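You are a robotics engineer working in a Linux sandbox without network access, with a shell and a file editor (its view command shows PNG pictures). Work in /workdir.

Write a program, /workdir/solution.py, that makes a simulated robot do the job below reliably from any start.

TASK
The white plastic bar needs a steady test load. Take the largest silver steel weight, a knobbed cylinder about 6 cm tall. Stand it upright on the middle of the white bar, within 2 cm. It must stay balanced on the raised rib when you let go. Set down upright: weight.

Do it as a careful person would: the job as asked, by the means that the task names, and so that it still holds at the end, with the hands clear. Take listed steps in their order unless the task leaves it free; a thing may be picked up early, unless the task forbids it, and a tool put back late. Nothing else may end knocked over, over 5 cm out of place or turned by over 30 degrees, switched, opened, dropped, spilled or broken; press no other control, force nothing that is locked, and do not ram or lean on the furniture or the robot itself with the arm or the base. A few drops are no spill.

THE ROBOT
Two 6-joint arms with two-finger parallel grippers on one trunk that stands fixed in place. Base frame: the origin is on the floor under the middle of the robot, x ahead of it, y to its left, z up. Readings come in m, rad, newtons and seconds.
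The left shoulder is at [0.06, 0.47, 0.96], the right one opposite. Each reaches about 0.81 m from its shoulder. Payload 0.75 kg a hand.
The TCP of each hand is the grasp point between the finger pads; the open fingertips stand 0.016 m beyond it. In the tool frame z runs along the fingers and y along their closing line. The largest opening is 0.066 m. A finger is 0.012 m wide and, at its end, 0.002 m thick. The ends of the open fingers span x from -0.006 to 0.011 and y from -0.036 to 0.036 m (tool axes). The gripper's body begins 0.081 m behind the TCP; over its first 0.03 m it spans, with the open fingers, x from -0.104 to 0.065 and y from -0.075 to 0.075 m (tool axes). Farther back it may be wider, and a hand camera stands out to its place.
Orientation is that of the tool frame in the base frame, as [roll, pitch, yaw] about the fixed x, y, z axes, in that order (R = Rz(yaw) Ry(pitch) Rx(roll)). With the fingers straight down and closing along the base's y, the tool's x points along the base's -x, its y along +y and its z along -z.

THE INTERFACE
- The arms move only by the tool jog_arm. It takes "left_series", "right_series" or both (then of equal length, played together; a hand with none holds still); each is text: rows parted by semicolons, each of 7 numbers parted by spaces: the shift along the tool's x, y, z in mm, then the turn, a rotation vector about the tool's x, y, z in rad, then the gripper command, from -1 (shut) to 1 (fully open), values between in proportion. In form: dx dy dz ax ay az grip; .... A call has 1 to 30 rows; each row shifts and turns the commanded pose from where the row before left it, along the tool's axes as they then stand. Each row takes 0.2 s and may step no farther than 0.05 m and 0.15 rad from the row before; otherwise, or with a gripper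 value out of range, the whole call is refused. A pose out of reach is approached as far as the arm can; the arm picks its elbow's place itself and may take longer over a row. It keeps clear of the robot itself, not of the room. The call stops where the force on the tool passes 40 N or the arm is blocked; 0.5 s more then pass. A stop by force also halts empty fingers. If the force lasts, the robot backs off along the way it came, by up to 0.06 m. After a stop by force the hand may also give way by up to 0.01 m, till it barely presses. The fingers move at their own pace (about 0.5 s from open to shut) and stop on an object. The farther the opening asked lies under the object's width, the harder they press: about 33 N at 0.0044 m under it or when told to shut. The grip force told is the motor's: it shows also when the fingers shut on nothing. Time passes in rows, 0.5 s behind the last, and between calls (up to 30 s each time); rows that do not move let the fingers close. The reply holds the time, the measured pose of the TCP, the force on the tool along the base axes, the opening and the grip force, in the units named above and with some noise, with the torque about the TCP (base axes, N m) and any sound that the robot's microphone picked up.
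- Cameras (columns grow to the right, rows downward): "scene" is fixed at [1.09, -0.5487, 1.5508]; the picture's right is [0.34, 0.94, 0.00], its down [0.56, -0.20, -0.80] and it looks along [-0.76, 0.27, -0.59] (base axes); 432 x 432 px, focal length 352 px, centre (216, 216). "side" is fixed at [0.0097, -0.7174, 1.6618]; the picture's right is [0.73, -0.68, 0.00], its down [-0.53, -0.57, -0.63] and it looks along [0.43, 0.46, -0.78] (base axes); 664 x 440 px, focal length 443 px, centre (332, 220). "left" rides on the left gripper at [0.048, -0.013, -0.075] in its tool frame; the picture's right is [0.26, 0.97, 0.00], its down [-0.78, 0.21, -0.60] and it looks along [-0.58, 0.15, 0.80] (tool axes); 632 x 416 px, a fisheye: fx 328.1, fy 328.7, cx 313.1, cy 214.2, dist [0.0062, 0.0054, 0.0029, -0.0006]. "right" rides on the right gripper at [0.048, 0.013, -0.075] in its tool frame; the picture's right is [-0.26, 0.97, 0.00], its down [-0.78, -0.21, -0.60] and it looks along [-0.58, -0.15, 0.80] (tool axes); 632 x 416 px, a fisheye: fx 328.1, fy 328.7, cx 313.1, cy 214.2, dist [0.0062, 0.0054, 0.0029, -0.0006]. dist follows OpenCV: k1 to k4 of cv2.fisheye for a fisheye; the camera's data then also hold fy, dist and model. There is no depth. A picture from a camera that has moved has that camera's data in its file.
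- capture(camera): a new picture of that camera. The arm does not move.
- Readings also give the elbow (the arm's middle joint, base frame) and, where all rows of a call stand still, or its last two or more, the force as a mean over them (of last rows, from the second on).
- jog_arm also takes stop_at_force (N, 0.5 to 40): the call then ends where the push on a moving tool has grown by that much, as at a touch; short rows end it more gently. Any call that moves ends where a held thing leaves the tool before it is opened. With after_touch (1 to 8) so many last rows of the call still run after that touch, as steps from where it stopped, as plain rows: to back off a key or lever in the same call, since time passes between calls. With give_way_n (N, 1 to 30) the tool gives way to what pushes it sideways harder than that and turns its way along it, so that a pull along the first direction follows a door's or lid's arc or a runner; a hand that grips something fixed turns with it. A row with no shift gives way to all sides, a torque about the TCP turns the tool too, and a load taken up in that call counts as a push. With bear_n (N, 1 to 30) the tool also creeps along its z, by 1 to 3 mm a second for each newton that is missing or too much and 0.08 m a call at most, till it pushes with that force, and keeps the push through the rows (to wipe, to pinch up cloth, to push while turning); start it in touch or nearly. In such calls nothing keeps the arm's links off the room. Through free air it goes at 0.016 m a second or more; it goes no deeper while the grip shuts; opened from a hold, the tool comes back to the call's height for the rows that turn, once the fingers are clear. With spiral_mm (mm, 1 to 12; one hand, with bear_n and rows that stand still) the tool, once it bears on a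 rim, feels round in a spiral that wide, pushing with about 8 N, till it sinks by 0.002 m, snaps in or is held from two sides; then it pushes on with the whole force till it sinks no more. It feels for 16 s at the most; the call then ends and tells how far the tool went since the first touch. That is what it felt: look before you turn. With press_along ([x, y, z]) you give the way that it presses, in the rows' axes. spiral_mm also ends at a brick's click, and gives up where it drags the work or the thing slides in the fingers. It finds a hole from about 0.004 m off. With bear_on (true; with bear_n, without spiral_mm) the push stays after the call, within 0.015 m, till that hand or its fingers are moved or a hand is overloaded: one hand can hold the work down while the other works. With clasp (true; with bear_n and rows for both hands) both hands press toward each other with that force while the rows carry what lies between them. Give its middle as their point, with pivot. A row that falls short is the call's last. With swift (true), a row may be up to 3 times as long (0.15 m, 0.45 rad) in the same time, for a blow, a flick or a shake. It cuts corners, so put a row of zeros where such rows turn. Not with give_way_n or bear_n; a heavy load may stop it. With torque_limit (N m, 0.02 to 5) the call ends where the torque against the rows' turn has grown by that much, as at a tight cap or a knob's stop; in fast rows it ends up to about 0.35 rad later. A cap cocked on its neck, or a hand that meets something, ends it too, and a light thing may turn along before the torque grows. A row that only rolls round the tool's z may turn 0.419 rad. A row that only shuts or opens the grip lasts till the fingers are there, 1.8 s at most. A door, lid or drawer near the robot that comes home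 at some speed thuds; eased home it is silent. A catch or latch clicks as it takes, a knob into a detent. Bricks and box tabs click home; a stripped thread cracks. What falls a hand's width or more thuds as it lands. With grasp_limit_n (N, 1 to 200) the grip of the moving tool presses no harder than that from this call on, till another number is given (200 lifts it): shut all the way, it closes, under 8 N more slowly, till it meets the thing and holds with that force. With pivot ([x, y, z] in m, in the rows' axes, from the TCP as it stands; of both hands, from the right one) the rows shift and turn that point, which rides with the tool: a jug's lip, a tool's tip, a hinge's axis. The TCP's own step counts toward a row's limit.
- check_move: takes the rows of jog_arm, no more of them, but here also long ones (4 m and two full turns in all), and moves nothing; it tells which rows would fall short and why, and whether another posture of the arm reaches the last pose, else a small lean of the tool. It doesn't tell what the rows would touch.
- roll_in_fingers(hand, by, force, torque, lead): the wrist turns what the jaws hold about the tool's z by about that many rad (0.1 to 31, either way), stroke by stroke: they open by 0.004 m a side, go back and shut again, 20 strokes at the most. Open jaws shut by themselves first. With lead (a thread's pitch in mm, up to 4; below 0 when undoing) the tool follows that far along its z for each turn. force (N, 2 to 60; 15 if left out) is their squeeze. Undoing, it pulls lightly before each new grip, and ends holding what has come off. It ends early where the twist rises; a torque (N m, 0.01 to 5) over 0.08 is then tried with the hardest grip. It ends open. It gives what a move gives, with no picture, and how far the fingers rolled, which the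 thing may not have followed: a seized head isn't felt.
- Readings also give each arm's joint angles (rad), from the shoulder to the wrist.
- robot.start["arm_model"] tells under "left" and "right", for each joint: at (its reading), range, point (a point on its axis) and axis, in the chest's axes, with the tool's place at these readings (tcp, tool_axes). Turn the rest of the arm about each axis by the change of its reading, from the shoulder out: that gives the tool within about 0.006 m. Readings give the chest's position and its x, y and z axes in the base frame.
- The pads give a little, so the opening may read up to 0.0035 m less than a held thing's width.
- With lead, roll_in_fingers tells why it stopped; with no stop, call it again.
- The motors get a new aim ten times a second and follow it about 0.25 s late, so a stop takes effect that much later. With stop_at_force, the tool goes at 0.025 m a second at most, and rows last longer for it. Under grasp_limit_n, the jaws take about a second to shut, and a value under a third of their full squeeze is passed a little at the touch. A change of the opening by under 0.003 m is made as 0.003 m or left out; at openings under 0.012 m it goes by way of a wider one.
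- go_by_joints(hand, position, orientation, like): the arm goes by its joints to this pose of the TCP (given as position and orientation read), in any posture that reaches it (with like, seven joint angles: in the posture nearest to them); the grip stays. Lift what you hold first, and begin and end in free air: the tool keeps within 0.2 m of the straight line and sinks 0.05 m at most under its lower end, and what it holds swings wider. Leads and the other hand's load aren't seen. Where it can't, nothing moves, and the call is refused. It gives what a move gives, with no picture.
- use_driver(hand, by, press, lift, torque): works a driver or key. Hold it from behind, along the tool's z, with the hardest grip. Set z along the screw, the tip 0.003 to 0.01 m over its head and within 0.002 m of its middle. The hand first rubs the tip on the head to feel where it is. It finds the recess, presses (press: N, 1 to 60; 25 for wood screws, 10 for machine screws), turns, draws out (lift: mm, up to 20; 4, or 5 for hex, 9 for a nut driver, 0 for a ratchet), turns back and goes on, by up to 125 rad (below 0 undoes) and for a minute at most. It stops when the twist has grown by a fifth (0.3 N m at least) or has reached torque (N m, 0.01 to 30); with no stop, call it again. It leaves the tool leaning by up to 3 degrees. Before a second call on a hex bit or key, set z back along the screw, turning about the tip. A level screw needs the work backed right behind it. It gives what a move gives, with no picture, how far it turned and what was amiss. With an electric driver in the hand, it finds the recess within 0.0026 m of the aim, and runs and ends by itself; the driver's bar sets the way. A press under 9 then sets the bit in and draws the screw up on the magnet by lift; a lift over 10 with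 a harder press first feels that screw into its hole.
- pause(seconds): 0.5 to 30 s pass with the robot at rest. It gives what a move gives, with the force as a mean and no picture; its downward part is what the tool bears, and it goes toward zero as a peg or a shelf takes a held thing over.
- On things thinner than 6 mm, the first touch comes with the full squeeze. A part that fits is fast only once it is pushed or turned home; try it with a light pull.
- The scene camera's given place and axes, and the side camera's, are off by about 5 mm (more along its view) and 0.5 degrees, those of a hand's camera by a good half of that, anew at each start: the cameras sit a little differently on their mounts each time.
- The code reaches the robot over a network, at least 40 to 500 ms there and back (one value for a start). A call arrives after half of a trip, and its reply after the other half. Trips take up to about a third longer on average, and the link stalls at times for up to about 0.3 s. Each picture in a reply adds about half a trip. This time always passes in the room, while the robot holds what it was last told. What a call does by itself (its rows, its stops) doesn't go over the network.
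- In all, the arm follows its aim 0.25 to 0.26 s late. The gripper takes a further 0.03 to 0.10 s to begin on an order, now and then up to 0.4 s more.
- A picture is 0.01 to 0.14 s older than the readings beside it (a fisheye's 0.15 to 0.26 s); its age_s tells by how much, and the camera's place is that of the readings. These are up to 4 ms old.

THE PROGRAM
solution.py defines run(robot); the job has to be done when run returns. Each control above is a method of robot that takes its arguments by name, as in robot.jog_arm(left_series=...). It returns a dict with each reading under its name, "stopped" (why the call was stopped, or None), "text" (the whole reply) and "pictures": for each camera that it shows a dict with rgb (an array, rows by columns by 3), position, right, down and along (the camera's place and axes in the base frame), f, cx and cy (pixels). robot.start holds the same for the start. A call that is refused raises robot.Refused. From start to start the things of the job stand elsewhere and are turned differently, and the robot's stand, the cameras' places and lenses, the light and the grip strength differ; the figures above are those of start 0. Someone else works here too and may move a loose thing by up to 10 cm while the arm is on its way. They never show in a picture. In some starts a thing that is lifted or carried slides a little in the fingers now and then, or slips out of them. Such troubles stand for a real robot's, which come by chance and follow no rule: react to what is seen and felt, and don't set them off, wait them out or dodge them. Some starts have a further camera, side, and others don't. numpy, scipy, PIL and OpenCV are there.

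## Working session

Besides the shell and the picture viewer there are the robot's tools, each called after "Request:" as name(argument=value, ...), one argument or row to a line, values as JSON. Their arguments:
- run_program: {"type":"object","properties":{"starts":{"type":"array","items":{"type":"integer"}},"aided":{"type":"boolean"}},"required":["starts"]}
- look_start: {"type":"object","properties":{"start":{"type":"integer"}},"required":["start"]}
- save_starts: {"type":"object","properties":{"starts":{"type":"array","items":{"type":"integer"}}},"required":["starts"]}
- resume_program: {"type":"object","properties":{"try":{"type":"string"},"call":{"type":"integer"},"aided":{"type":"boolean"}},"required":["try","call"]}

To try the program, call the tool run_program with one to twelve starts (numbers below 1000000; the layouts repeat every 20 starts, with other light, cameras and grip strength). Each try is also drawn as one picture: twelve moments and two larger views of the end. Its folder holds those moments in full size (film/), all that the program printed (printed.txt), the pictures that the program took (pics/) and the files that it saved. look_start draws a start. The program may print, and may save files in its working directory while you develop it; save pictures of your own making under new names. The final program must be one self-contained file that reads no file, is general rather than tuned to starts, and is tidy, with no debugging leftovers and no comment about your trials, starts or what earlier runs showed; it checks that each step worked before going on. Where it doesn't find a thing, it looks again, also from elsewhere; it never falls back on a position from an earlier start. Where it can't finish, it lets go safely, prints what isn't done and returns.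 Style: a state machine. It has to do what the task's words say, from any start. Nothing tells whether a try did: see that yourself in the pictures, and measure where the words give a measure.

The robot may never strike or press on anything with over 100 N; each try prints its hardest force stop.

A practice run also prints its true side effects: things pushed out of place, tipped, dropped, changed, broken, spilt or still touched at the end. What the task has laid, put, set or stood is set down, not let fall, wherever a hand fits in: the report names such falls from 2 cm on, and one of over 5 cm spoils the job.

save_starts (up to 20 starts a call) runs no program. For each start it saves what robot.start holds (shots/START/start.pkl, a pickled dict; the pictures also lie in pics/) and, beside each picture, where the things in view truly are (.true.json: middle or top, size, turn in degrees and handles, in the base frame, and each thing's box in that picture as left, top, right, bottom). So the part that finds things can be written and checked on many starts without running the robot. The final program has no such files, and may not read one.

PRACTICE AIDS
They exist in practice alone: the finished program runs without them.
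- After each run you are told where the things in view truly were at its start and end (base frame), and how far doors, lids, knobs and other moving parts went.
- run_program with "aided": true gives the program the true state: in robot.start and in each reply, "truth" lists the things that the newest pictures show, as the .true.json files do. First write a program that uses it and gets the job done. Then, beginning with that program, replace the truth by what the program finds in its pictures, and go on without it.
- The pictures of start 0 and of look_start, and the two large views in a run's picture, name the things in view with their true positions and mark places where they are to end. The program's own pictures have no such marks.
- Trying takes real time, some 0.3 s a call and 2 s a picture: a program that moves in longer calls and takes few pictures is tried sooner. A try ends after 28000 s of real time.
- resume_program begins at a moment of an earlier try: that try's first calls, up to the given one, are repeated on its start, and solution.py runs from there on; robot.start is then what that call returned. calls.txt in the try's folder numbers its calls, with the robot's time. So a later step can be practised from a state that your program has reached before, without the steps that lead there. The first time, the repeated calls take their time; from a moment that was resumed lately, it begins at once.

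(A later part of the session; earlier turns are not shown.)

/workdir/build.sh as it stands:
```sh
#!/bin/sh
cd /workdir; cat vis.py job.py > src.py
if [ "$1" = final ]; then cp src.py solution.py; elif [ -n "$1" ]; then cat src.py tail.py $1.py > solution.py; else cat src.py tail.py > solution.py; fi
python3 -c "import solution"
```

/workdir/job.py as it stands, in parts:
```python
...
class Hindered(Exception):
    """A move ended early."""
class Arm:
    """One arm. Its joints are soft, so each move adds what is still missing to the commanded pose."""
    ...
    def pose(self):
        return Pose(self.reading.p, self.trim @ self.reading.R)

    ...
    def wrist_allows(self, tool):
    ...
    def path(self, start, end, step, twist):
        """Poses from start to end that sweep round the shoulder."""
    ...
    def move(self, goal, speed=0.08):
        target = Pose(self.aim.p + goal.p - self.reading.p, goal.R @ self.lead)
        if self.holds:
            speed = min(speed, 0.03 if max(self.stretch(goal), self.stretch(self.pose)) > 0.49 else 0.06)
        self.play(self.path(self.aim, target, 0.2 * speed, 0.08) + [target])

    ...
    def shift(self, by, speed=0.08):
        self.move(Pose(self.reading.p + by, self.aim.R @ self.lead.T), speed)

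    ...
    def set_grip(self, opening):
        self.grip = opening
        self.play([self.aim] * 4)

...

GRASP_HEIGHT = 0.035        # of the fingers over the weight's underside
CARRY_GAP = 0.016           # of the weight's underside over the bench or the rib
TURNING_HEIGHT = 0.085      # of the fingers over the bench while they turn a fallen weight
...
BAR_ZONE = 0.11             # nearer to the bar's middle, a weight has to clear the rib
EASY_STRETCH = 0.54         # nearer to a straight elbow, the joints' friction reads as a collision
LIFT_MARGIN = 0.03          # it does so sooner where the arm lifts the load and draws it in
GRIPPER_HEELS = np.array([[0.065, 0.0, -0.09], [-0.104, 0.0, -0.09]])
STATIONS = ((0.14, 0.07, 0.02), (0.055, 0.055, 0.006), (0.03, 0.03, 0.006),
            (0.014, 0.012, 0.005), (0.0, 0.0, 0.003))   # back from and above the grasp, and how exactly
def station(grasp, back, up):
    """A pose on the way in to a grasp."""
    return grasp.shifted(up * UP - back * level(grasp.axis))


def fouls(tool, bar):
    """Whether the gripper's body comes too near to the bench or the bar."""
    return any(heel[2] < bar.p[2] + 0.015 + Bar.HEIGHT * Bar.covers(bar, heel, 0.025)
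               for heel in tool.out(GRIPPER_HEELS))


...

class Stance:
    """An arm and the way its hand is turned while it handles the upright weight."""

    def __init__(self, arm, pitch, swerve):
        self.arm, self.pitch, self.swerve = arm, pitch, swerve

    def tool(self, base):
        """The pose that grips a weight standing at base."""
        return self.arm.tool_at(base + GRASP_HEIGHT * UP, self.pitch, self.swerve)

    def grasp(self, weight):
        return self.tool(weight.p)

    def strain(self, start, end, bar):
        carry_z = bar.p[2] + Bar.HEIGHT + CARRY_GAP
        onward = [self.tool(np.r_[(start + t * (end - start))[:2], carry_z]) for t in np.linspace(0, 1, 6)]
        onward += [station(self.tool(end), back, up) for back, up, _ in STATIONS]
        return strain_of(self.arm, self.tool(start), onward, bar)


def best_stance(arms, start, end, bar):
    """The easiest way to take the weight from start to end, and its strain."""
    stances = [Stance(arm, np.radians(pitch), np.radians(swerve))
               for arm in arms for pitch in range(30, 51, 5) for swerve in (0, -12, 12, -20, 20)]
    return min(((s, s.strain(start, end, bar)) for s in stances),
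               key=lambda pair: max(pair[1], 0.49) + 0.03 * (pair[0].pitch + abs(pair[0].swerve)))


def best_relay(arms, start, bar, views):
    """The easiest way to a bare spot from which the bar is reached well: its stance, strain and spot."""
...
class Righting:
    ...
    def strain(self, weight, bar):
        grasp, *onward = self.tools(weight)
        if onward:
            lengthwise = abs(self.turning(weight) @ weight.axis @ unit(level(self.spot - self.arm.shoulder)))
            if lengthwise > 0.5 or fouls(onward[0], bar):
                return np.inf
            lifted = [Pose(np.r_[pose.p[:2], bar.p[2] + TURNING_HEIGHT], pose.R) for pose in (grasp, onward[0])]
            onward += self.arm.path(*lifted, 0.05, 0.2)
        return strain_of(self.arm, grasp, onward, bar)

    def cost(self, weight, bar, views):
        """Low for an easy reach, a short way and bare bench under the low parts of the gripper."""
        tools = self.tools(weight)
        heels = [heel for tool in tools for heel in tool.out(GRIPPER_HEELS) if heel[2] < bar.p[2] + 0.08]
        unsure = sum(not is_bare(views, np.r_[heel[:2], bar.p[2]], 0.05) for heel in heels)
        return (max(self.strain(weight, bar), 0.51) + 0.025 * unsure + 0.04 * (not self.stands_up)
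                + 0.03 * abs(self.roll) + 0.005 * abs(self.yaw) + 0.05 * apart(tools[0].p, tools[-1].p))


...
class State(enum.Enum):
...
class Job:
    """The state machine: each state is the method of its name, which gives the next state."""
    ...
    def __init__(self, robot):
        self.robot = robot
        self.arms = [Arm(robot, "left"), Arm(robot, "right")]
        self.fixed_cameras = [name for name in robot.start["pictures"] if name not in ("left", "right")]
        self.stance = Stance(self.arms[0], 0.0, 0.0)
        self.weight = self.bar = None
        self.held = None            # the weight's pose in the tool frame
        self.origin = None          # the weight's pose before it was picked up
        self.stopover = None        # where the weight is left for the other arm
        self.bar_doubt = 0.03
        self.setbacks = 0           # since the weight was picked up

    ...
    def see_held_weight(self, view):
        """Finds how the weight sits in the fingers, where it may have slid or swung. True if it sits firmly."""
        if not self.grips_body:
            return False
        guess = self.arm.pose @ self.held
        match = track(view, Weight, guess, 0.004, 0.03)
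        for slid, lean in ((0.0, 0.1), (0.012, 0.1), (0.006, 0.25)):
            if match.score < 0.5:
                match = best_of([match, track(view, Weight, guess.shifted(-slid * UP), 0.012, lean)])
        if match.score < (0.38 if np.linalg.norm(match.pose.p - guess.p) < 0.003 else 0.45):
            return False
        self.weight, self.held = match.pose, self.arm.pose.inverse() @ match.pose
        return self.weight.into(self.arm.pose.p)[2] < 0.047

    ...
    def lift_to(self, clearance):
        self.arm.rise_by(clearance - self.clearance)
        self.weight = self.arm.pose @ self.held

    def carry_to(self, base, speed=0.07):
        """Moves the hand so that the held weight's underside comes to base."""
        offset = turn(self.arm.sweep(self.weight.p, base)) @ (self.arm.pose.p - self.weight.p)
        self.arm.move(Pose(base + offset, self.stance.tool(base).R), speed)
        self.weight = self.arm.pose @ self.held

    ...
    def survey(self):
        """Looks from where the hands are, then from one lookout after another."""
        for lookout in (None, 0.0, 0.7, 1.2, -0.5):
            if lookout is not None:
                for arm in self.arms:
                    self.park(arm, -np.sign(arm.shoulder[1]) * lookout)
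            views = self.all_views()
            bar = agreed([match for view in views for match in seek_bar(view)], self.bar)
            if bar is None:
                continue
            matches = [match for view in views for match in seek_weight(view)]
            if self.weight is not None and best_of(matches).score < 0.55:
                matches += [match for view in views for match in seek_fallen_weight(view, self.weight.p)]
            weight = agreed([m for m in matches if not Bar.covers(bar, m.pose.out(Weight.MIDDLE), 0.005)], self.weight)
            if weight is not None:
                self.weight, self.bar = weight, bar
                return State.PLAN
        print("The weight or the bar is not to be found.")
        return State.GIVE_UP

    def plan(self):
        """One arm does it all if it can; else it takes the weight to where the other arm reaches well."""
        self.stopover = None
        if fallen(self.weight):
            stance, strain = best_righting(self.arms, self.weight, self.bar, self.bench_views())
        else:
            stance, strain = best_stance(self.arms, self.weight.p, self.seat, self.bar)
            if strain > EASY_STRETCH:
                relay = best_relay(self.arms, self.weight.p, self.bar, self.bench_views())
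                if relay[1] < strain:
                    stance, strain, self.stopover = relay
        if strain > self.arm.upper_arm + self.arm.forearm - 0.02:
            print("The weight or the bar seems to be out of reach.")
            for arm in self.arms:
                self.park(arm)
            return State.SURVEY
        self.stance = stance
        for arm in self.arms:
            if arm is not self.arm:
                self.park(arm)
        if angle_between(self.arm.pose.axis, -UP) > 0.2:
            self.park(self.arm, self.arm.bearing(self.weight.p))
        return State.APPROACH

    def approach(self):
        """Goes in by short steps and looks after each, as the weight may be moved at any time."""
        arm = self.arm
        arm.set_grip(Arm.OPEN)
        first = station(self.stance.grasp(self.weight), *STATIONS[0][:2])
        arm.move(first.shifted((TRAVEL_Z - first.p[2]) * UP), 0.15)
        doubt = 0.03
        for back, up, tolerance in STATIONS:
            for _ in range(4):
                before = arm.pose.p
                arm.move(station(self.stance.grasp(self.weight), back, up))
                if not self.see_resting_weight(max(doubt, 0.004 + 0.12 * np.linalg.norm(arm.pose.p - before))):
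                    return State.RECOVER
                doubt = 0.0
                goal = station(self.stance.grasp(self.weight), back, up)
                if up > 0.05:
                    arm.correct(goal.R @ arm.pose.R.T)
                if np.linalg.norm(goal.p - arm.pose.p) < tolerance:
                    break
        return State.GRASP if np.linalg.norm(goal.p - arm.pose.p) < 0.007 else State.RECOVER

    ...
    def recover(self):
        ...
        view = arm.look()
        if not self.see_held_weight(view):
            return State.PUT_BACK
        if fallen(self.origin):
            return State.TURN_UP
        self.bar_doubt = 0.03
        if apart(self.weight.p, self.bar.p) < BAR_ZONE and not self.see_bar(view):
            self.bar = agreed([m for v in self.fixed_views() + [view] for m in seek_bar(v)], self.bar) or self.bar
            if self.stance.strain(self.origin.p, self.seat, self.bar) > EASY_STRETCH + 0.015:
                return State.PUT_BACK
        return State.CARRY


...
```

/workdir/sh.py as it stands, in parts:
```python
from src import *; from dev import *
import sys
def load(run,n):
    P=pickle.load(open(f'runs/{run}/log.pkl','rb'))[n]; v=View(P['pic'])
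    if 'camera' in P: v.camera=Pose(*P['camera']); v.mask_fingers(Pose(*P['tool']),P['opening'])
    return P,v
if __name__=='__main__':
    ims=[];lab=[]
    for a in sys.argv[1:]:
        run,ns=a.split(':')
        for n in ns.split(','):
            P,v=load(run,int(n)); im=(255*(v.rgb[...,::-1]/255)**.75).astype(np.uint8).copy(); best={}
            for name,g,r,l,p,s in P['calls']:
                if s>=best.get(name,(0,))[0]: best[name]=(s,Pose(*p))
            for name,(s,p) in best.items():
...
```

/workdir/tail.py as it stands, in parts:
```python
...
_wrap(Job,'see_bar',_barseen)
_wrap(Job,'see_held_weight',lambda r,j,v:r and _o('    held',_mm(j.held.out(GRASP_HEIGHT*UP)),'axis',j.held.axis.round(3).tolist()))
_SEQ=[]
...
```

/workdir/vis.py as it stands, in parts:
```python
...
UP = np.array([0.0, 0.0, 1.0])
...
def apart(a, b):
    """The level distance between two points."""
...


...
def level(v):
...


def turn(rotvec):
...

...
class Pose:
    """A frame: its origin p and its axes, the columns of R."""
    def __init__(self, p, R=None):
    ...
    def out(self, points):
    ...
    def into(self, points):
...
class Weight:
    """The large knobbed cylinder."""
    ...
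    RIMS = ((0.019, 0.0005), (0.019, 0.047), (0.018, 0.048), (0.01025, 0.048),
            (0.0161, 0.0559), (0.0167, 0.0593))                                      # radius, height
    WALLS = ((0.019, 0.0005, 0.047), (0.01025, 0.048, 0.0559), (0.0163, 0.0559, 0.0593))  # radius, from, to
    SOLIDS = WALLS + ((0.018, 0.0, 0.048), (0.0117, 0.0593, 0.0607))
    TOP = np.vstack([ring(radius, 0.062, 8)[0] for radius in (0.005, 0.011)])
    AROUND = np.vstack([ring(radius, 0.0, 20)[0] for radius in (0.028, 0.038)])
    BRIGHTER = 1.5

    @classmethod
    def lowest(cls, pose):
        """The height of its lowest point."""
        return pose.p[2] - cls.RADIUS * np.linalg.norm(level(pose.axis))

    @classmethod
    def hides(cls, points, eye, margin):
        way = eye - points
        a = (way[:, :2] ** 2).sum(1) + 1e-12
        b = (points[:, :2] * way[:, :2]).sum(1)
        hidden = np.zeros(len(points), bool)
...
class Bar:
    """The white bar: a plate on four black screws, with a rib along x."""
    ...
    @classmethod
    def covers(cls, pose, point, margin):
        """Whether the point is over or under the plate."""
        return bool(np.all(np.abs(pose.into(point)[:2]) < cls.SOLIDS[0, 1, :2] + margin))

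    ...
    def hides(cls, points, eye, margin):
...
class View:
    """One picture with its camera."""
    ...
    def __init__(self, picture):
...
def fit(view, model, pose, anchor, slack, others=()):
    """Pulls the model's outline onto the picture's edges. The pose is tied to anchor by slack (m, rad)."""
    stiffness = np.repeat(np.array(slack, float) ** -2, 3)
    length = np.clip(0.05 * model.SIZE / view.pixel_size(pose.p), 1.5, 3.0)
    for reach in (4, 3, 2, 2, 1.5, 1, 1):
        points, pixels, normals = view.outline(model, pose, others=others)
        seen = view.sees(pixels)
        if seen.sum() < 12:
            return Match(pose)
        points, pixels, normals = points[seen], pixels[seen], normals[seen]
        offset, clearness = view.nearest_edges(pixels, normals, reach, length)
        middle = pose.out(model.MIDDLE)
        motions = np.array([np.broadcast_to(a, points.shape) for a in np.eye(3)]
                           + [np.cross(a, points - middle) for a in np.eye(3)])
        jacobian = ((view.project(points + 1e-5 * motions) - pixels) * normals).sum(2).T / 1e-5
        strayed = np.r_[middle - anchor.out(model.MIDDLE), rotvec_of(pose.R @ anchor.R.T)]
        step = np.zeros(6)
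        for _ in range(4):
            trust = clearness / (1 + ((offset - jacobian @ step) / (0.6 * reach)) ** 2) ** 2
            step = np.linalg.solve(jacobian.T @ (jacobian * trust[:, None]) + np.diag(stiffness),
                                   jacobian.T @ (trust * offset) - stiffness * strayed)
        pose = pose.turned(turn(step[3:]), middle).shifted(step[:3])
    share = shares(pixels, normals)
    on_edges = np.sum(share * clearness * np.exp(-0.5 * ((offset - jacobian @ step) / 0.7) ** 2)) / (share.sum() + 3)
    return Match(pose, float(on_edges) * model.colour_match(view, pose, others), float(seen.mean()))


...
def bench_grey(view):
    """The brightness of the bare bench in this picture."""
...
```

```bash
cd /workdir && python3 lg.py 014_start1 89 106 | cut -c1-170; export OMP_NUM_THREADS=1; python3 sh.py 014_start1:25,31,34
```

```text
89 l [0.4,0.021,0.852] miss[3,-3,6] lead[-6,6,-23] rot[-1,-2,-0] F[4,-3,15] | p28c73 T[-49,-67,-37]0° W.66~1
90 l [0.398,0.021,0.85] miss[0,-2,4] lead[-7,8,-26] rot[-2,-3,-0] F[2,-5,15] | p29c75 T[-49,-67,-37]0° W.65~1
91 l [0.398,0.02,0.835] miss[-2,3,2] lead[-4,5,-28] rot[-1,-3,-0] F[-9,13,20] | p30c77 T[-56,-65,-37]0° W.65~2
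92 l [0.404,0.013,0.835] miss[2,-1,1] lead[-6,6,-30] rot[-2,-3,-0] F[-11,15,18] | p31c79 T[-63,-61,-37]0° W.67~2
93 l [0.404,0.013,0.835] miss[3,1,1] lead[-9,5,-31] rot[-2,-3,-0] F[-6,11,19] | p32c81 T[-63,-61,-37]0° W.66~0
94 l [0.404,0.013,0.835] miss[3,1,1] lead[-12,5,-32] rot[-2,-3,-0] F[-1,8,20] | p33c83 T[-63,-61,-37]0° W.69~0
95 STATE approach -> State.GRASP
96 grip 0.0 -> 0.0372 32.9 | p34c85 T[-80,-29,-37]0° W.61~3 h[1,1,-0]
97 STATE grasp -> State.CARRY
98 l [0.389,0.024,0.835] miss[-12,14,-57] lead[3,-7,25] rot[3,1,0] F[1,-2,-15]
99 l [0.389,0.024,0.888] miss[-1,0,-4] lead[3,-7,28] rot[3,2,0] F[-0,-1,-15] | p35c88 T[-97,-18,17]3° W.71~2 h[1,0,-1]
100 l [0.398,0.08,0.897] miss[-0,-6,9] lead[3,-1,20] rot[3,2,-0] F[11,-16,-8] | p36c90 T[-88,39,25]3° W.71~0 h[2,0,-1]
101 l [0.422,0.134,0.89] miss[-1,1,1] lead[4,-2,18] rot[3,2,-0] F[11,-14,-9] | p37c92 T[-65,93,18]2° W.71~0 h[2,1,-0]
102 STATE carry -> State.ALIGN
103  | p38c93 T[-65,93,18]2° W.69~0 h[2,1,-0] B.36/.70~57
104 STATE align -> State.RECOVER
105 l [0.42,0.137,0.901] miss[-2,3,-4] lead[6,-5,23] rot[3,2,-0] F[0,0,-16] | p39c95 T[-68,95,30]3° W.69~1 h[2,0,-1] B.37/.70~34
```

View /workdir/v/sh.png

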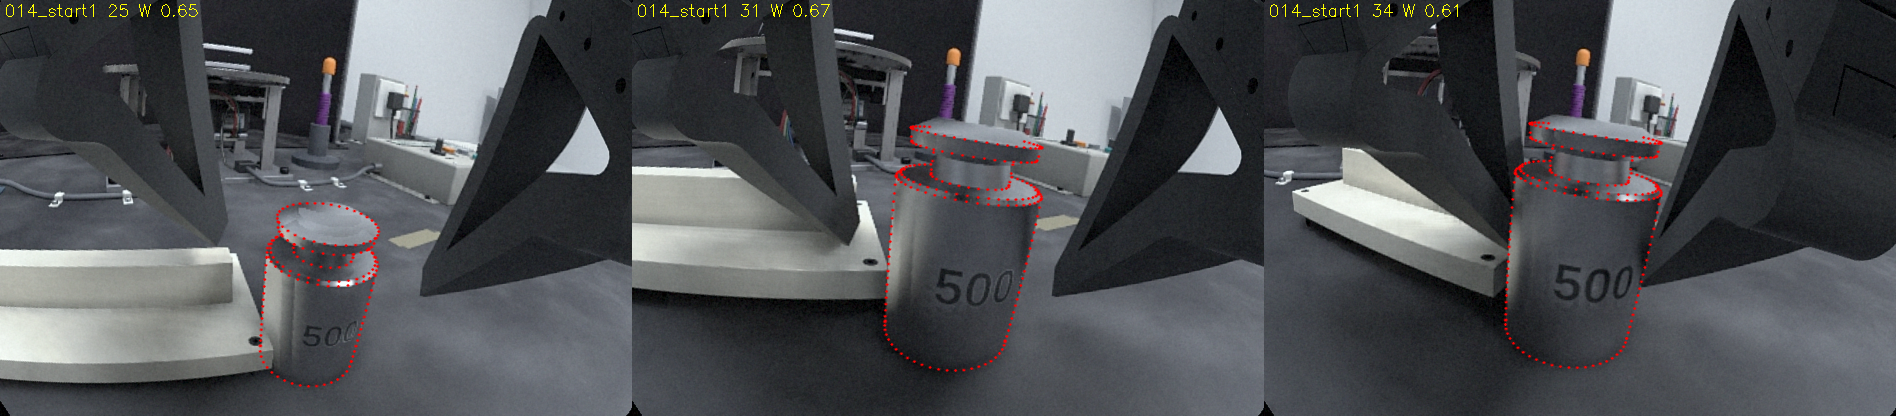

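```bash
cd /workdir && export OMP_NUM_THREADS=1; python3 - <<'E'
j=open('job.py').read()
def rep(a,b):
    global j
    assert j.count(a)==1,a
    j=j.replace(a,b)
rep('''GRIPPER_HEELS = np.array([[0.065, 0.0, -0.09], [-0.104, 0.0, -0.09]])
''','''HEELS = np.array([[0.065, 0.0, -0.09], [-0.104, 0.0, -0.09]])    # of the gripper's body, in the tool frame
GRIPPER = np.vstack([HEELS] + [[x, side * y, z] for side in (-1, 1) for x, y, z in (
    (0.011, 0.022, 0.016), (0.011, 0.036, 0.016), (-0.006, 0.036, 0.016), (0.015, 0.036, -0.01), (0.015, 0.05, -0.015),
    (-0.015, 0.05, -0.015), (0.02, 0.068, -0.05), (-0.025, 0.068, -0.05), (0.03, 0.075, -0.085))])
''')
old=j[j.index('def fouls('):j.index('class Stance:')]
rep(old,'''def clears_bench(tool, bar):
    return tool.out(HEELS)[:, 2].min() > bar.p[2] + 0.015


def strain_of(arm, grasp, onward, bar):
    """How hard it is to take the weight and go through the onward poses; infinite if the arm can't.

    It is the arm's largest stretch, with a surcharge where the open gripper comes near to the bar.
    """
    way_in = [station(grasp, back, up) for back, up, _ in STATIONS]
    stretch = max(map(arm.stretch, way_in + onward))
    if stretch > arm.upper_arm + arm.forearm - 0.02 or not all(map(arm.wrist_allows, way_in + onward)):
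        return np.inf
    room = Bar.distance(bar, np.vstack([tool.out(GRIPPER) for tool in way_in]))
    surcharge = 0.08 * max(1 - room / 0.015, 0) ** 2
    return max(stretch, arm.stretch(grasp) + LIFT_MARGIN) + surcharge if clears_bench(grasp, bar) else np.inf


''')
rep('''    def __init__(self, arm, pitch, swerve):
        self.arm, self.pitch, self.swerve = arm, pitch, swerve
''','''    def __init__(self, arm, pitch=0.0, swerve=0.0, height=0.035):
        self.arm, self.pitch, self.swerve, self.height = arm, pitch, swerve, height
''')
rep("base + GRASP_HEIGHT * UP","base + self.height * UP")
rep('''GRASP_HEIGHT = 0.035        # of the fingers over the weight's underside
''','''GRASP_HEIGHTS = (0.035, 0.043)  # of the fingers over the weight's underside; the higher one clears the bar's plate
''')
rep('''        onward += [station(self.tool(end), back, up) for back, up, _ in STATIONS]
''','''        last = self.tool(end)
        onward += [station(last, back, up) for back, up, _ in STATIONS]
''')
rep('''    stances = [Stance(arm, np.radians(pitch), np.radians(swerve))
               for arm in arms for pitch in range(30, 51, 5) for swerve in (0, -12, 12, -20, 20)]
    return min(((s, s.strain(start, end, bar)) for s in stances),
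               key=lambda pair: max(pair[1], 0.49) + 0.03 * (pair[0].pitch + abs(pair[0].swerve)))
''','''    cramped = apart(start, bar.p) < BAR_ZONE + 0.005
    swerves = np.radians([0, -12, 12, -20, 20] + [-35, 35] * cramped)
    choices = itertools.product(arms, np.radians(range(30, 51, 5)), swerves, GRASP_HEIGHTS[:1 + cramped])
    strains = {stance: stance.strain(start, end, bar) for stance in itertools.starmap(Stance, choices)}
    best = min(strains, key=lambda s: max(strains[s], 0.49) + 0.03 * (s.pitch + abs(s.swerve)) + s.height)
    return best, strains[best]
''')
rep("if lengthwise > 0.5 or fouls(onward[0], bar):","if lengthwise > 0.5 or not clears_bench(onward[0], bar):")
rep("tool.out(GRIPPER_HEELS) if","tool.out(HEELS) if")
rep("Stance(self.arms[0], 0.0, 0.0)","Stance(self.arms[0])")
rep("if strain > self.arm.upper_arm + self.arm.forearm - 0.02:","if strain == np.inf:")
rep("if not Bar.covers(bar, m.pose.out(Weight.MIDDLE), 0.005)]","if Bar.distance(bar, m.pose.out(Weight.MIDDLE)) > 0.01]")
rep("self.weight.into(self.arm.pose.p)[2] < 0.047","self.weight.into(self.arm.pose.p)[2] < 0.051")
rep('''            for _ in range(4):
                before = arm.pose.p''','''            for attempt in range(4):
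                before = arm.pose.p''')
rep('''                if np.linalg.norm(goal.p - arm.pose.p) < tolerance:
''','''                elif attempt and arm.pose.p[2] > goal.p[2] + 0.004:
                    raise Hindered("the hand rests on something")
                if np.linalg.norm(goal.p - arm.pose.p) < tolerance:
''')
rep("if self.stance.strain(self.origin.p, self.seat, self.bar) > EASY_STRETCH + 0.015:","if self.arm.stretch(self.stance.tool(self.seat)) > EASY_STRETCH + 0.015:")
open('job.py','w').write(j)
v=open('vis.py').read()
old=v[v.index('    def covers('):v.index('    @classmethod\n    def hides(cls, points, eye, margin):\n        hidden')]
v=v.replace(old,'''    def distance(cls, pose, points):
        """From the bar to the nearest of these points."""
        points = pose.into(points).reshape(-1, 1, 3)
        return float(np.linalg.norm(points - np.clip(points, cls.SOLIDS[:, 0], cls.SOLIDS[:, 1]), axis=2).min())

''')
open('vis.py','w').write(v)
t=open('tail.py').read().replace('GRASP_HEIGHT*UP','0.035*UP'); open('tail.py','w').write(t)
E
cat > knock.py <<'E'

# ==== practice only: lay the weight over after the first grasp
_carry=Job.carry
def _knock(j):
    if _S.get('knocked'): return _carry(j)
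    _S['knocked']=1
    rng=np.random.default_rng(int(j.robot.start['pictures']['scene']['rgb'].sum()))
    a=j.arm; j.lift_to(0.035)
    j.carry_to(j.weight.p+level(j.bar.p-j.weight.p)*rng.uniform(0,.3)-[rng.uniform(0,.05),0,0])
    for _ in range(200):
        th=rng.uniform(0,2*np.pi); d=np.array([np.cos(th),np.sin(th),0])
        g=Pose(a.pose.p,turn(np.cross(UP,d)*0.8)@a.pose.R); low=Pose(np.r_[g.p[:2],.845],g.R)
        if all(a.stretch(p)<.57 and a.wrist_allows(p) for p in a.path(a.pose,g,.05,.1)) and low.out(GRIPPER)[:,2].min()>.803: break
    print('knock toward %.0f'%np.degrees(th))
    a.move(g); a.shift((.848-a.pose.p[2])*UP); a.shift((.848-a.pose.p[2])*UP); a.set_grip(Arm.OPEN); a.shift(-0.05*a.pose.axis+0.04*UP)
    return State.RECOVER
Job.carry=_knock
E
./build.sh knock; cat > p4.py <<'E'
from src import *
import pickle,time
class R: pass
r=R(); r.start=pickle.load(open('shots/3/start.pkl','rb')); arms=[Arm(r,'left'),Arm(r,'right')]
views=[(v,bench_grey(v)) for v in (View(p) for k,p in r.start['pictures'].items())]
for b in ((.45,.08),(.55,.13)):
  bar=Pose([*b,.8],turn(np.pi/2*UP))
  for d in ((-.02,-.2),(0,-.08),(-.03,-.08),(.03,-.085),(-.055,-.03),(-.055,.03),(-.02,-.1),(.06,-.05)):
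    t=time.time(); w=bar.p+[*d,0]; s,st=best_stance(arms,w,bar.out(Bar.HEIGHT*UP),bar); spot=None
    if st>EASY_STRETCH:
        rl=best_relay(arms,w,bar,views)
        if rl[1]<st: s,st,spot=rl
    print(b,d,s.arm.side,np.degrees([s.pitch,s.swerve]).round(),s.height,'%.3f room %.3f'%(st,Bar.distance(bar,s.tool(w).out(GRIPPER))),spot is not None and spot.round(2),'%.1fs'%(time.time()-t))
E
python3 p4.py
```

```text
(0.45, 0.08) (-0.02, -0.2) right [ 50. -12.] 0.035 0.529 room 0.102 False 0.1s
(0.45, 0.08) (0, -0.08) left [ 50. -12.] 0.035 0.508 room 0.008 False 0.2s
(0.45, 0.08) (-0.03, -0.08) left [50. 12.] 0.043 0.511 room 0.005 False 0.2s
(0.45, 0.08) (0.03, -0.085) left [ 50. -12.] 0.035 0.516 room 0.019 False 0.2s
(0.45, 0.08) (-0.055, -0.03) left [35.  0.] 0.043 0.492 room 0.005 False 0.2s
(0.45, 0.08) (-0.055, 0.03) left [35.  0.] 0.043 0.485 room 0.005 False 0.2s
(0.45, 0.08) (-0.02, -0.1) left [ 50. -12.] 0.043 0.496 room 0.014 False 0.2s
(0.45, 0.08) (0.06, -0.05) left [50. 12.] 0.035 0.511 room 0.016 False 0.2s
(0.55, 0.13) (-0.02, -0.2) left [45.  0.] 0.035 0.605 room 0.054 False 0.0s
(0.55, 0.13) (0, -0.08) left [ 50. -20.] 0.043 0.546 room 0.009 False 0.1s
(0.55, 0.13) (-0.03, -0.08) left [ 50. -12.] 0.043 0.550 room 0.004 False 0.1s
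(0.55, 0.13) (0.03, -0.085) left [ 50. -12.] 0.035 0.553 room 0.018 False 0.1s
(0.55, 0.13) (-0.055, -0.03) left [ 50. -12.] 0.043 0.484 room 0.006 False 0.1s
(0.55, 0.13) (-0.055, 0.03) left [45. 20.] 0.035 0.483 room 0.009 False 0.1s
(0.55, 0.13) (-0.02, -0.1) left [ 50. -20.] 0.043 0.535 room 0.013 False 0.1s
(0.55, 0.13) (0.06, -0.05) left [45.  0.] 0.035 0.564 room 0.016 False 0.1s
```

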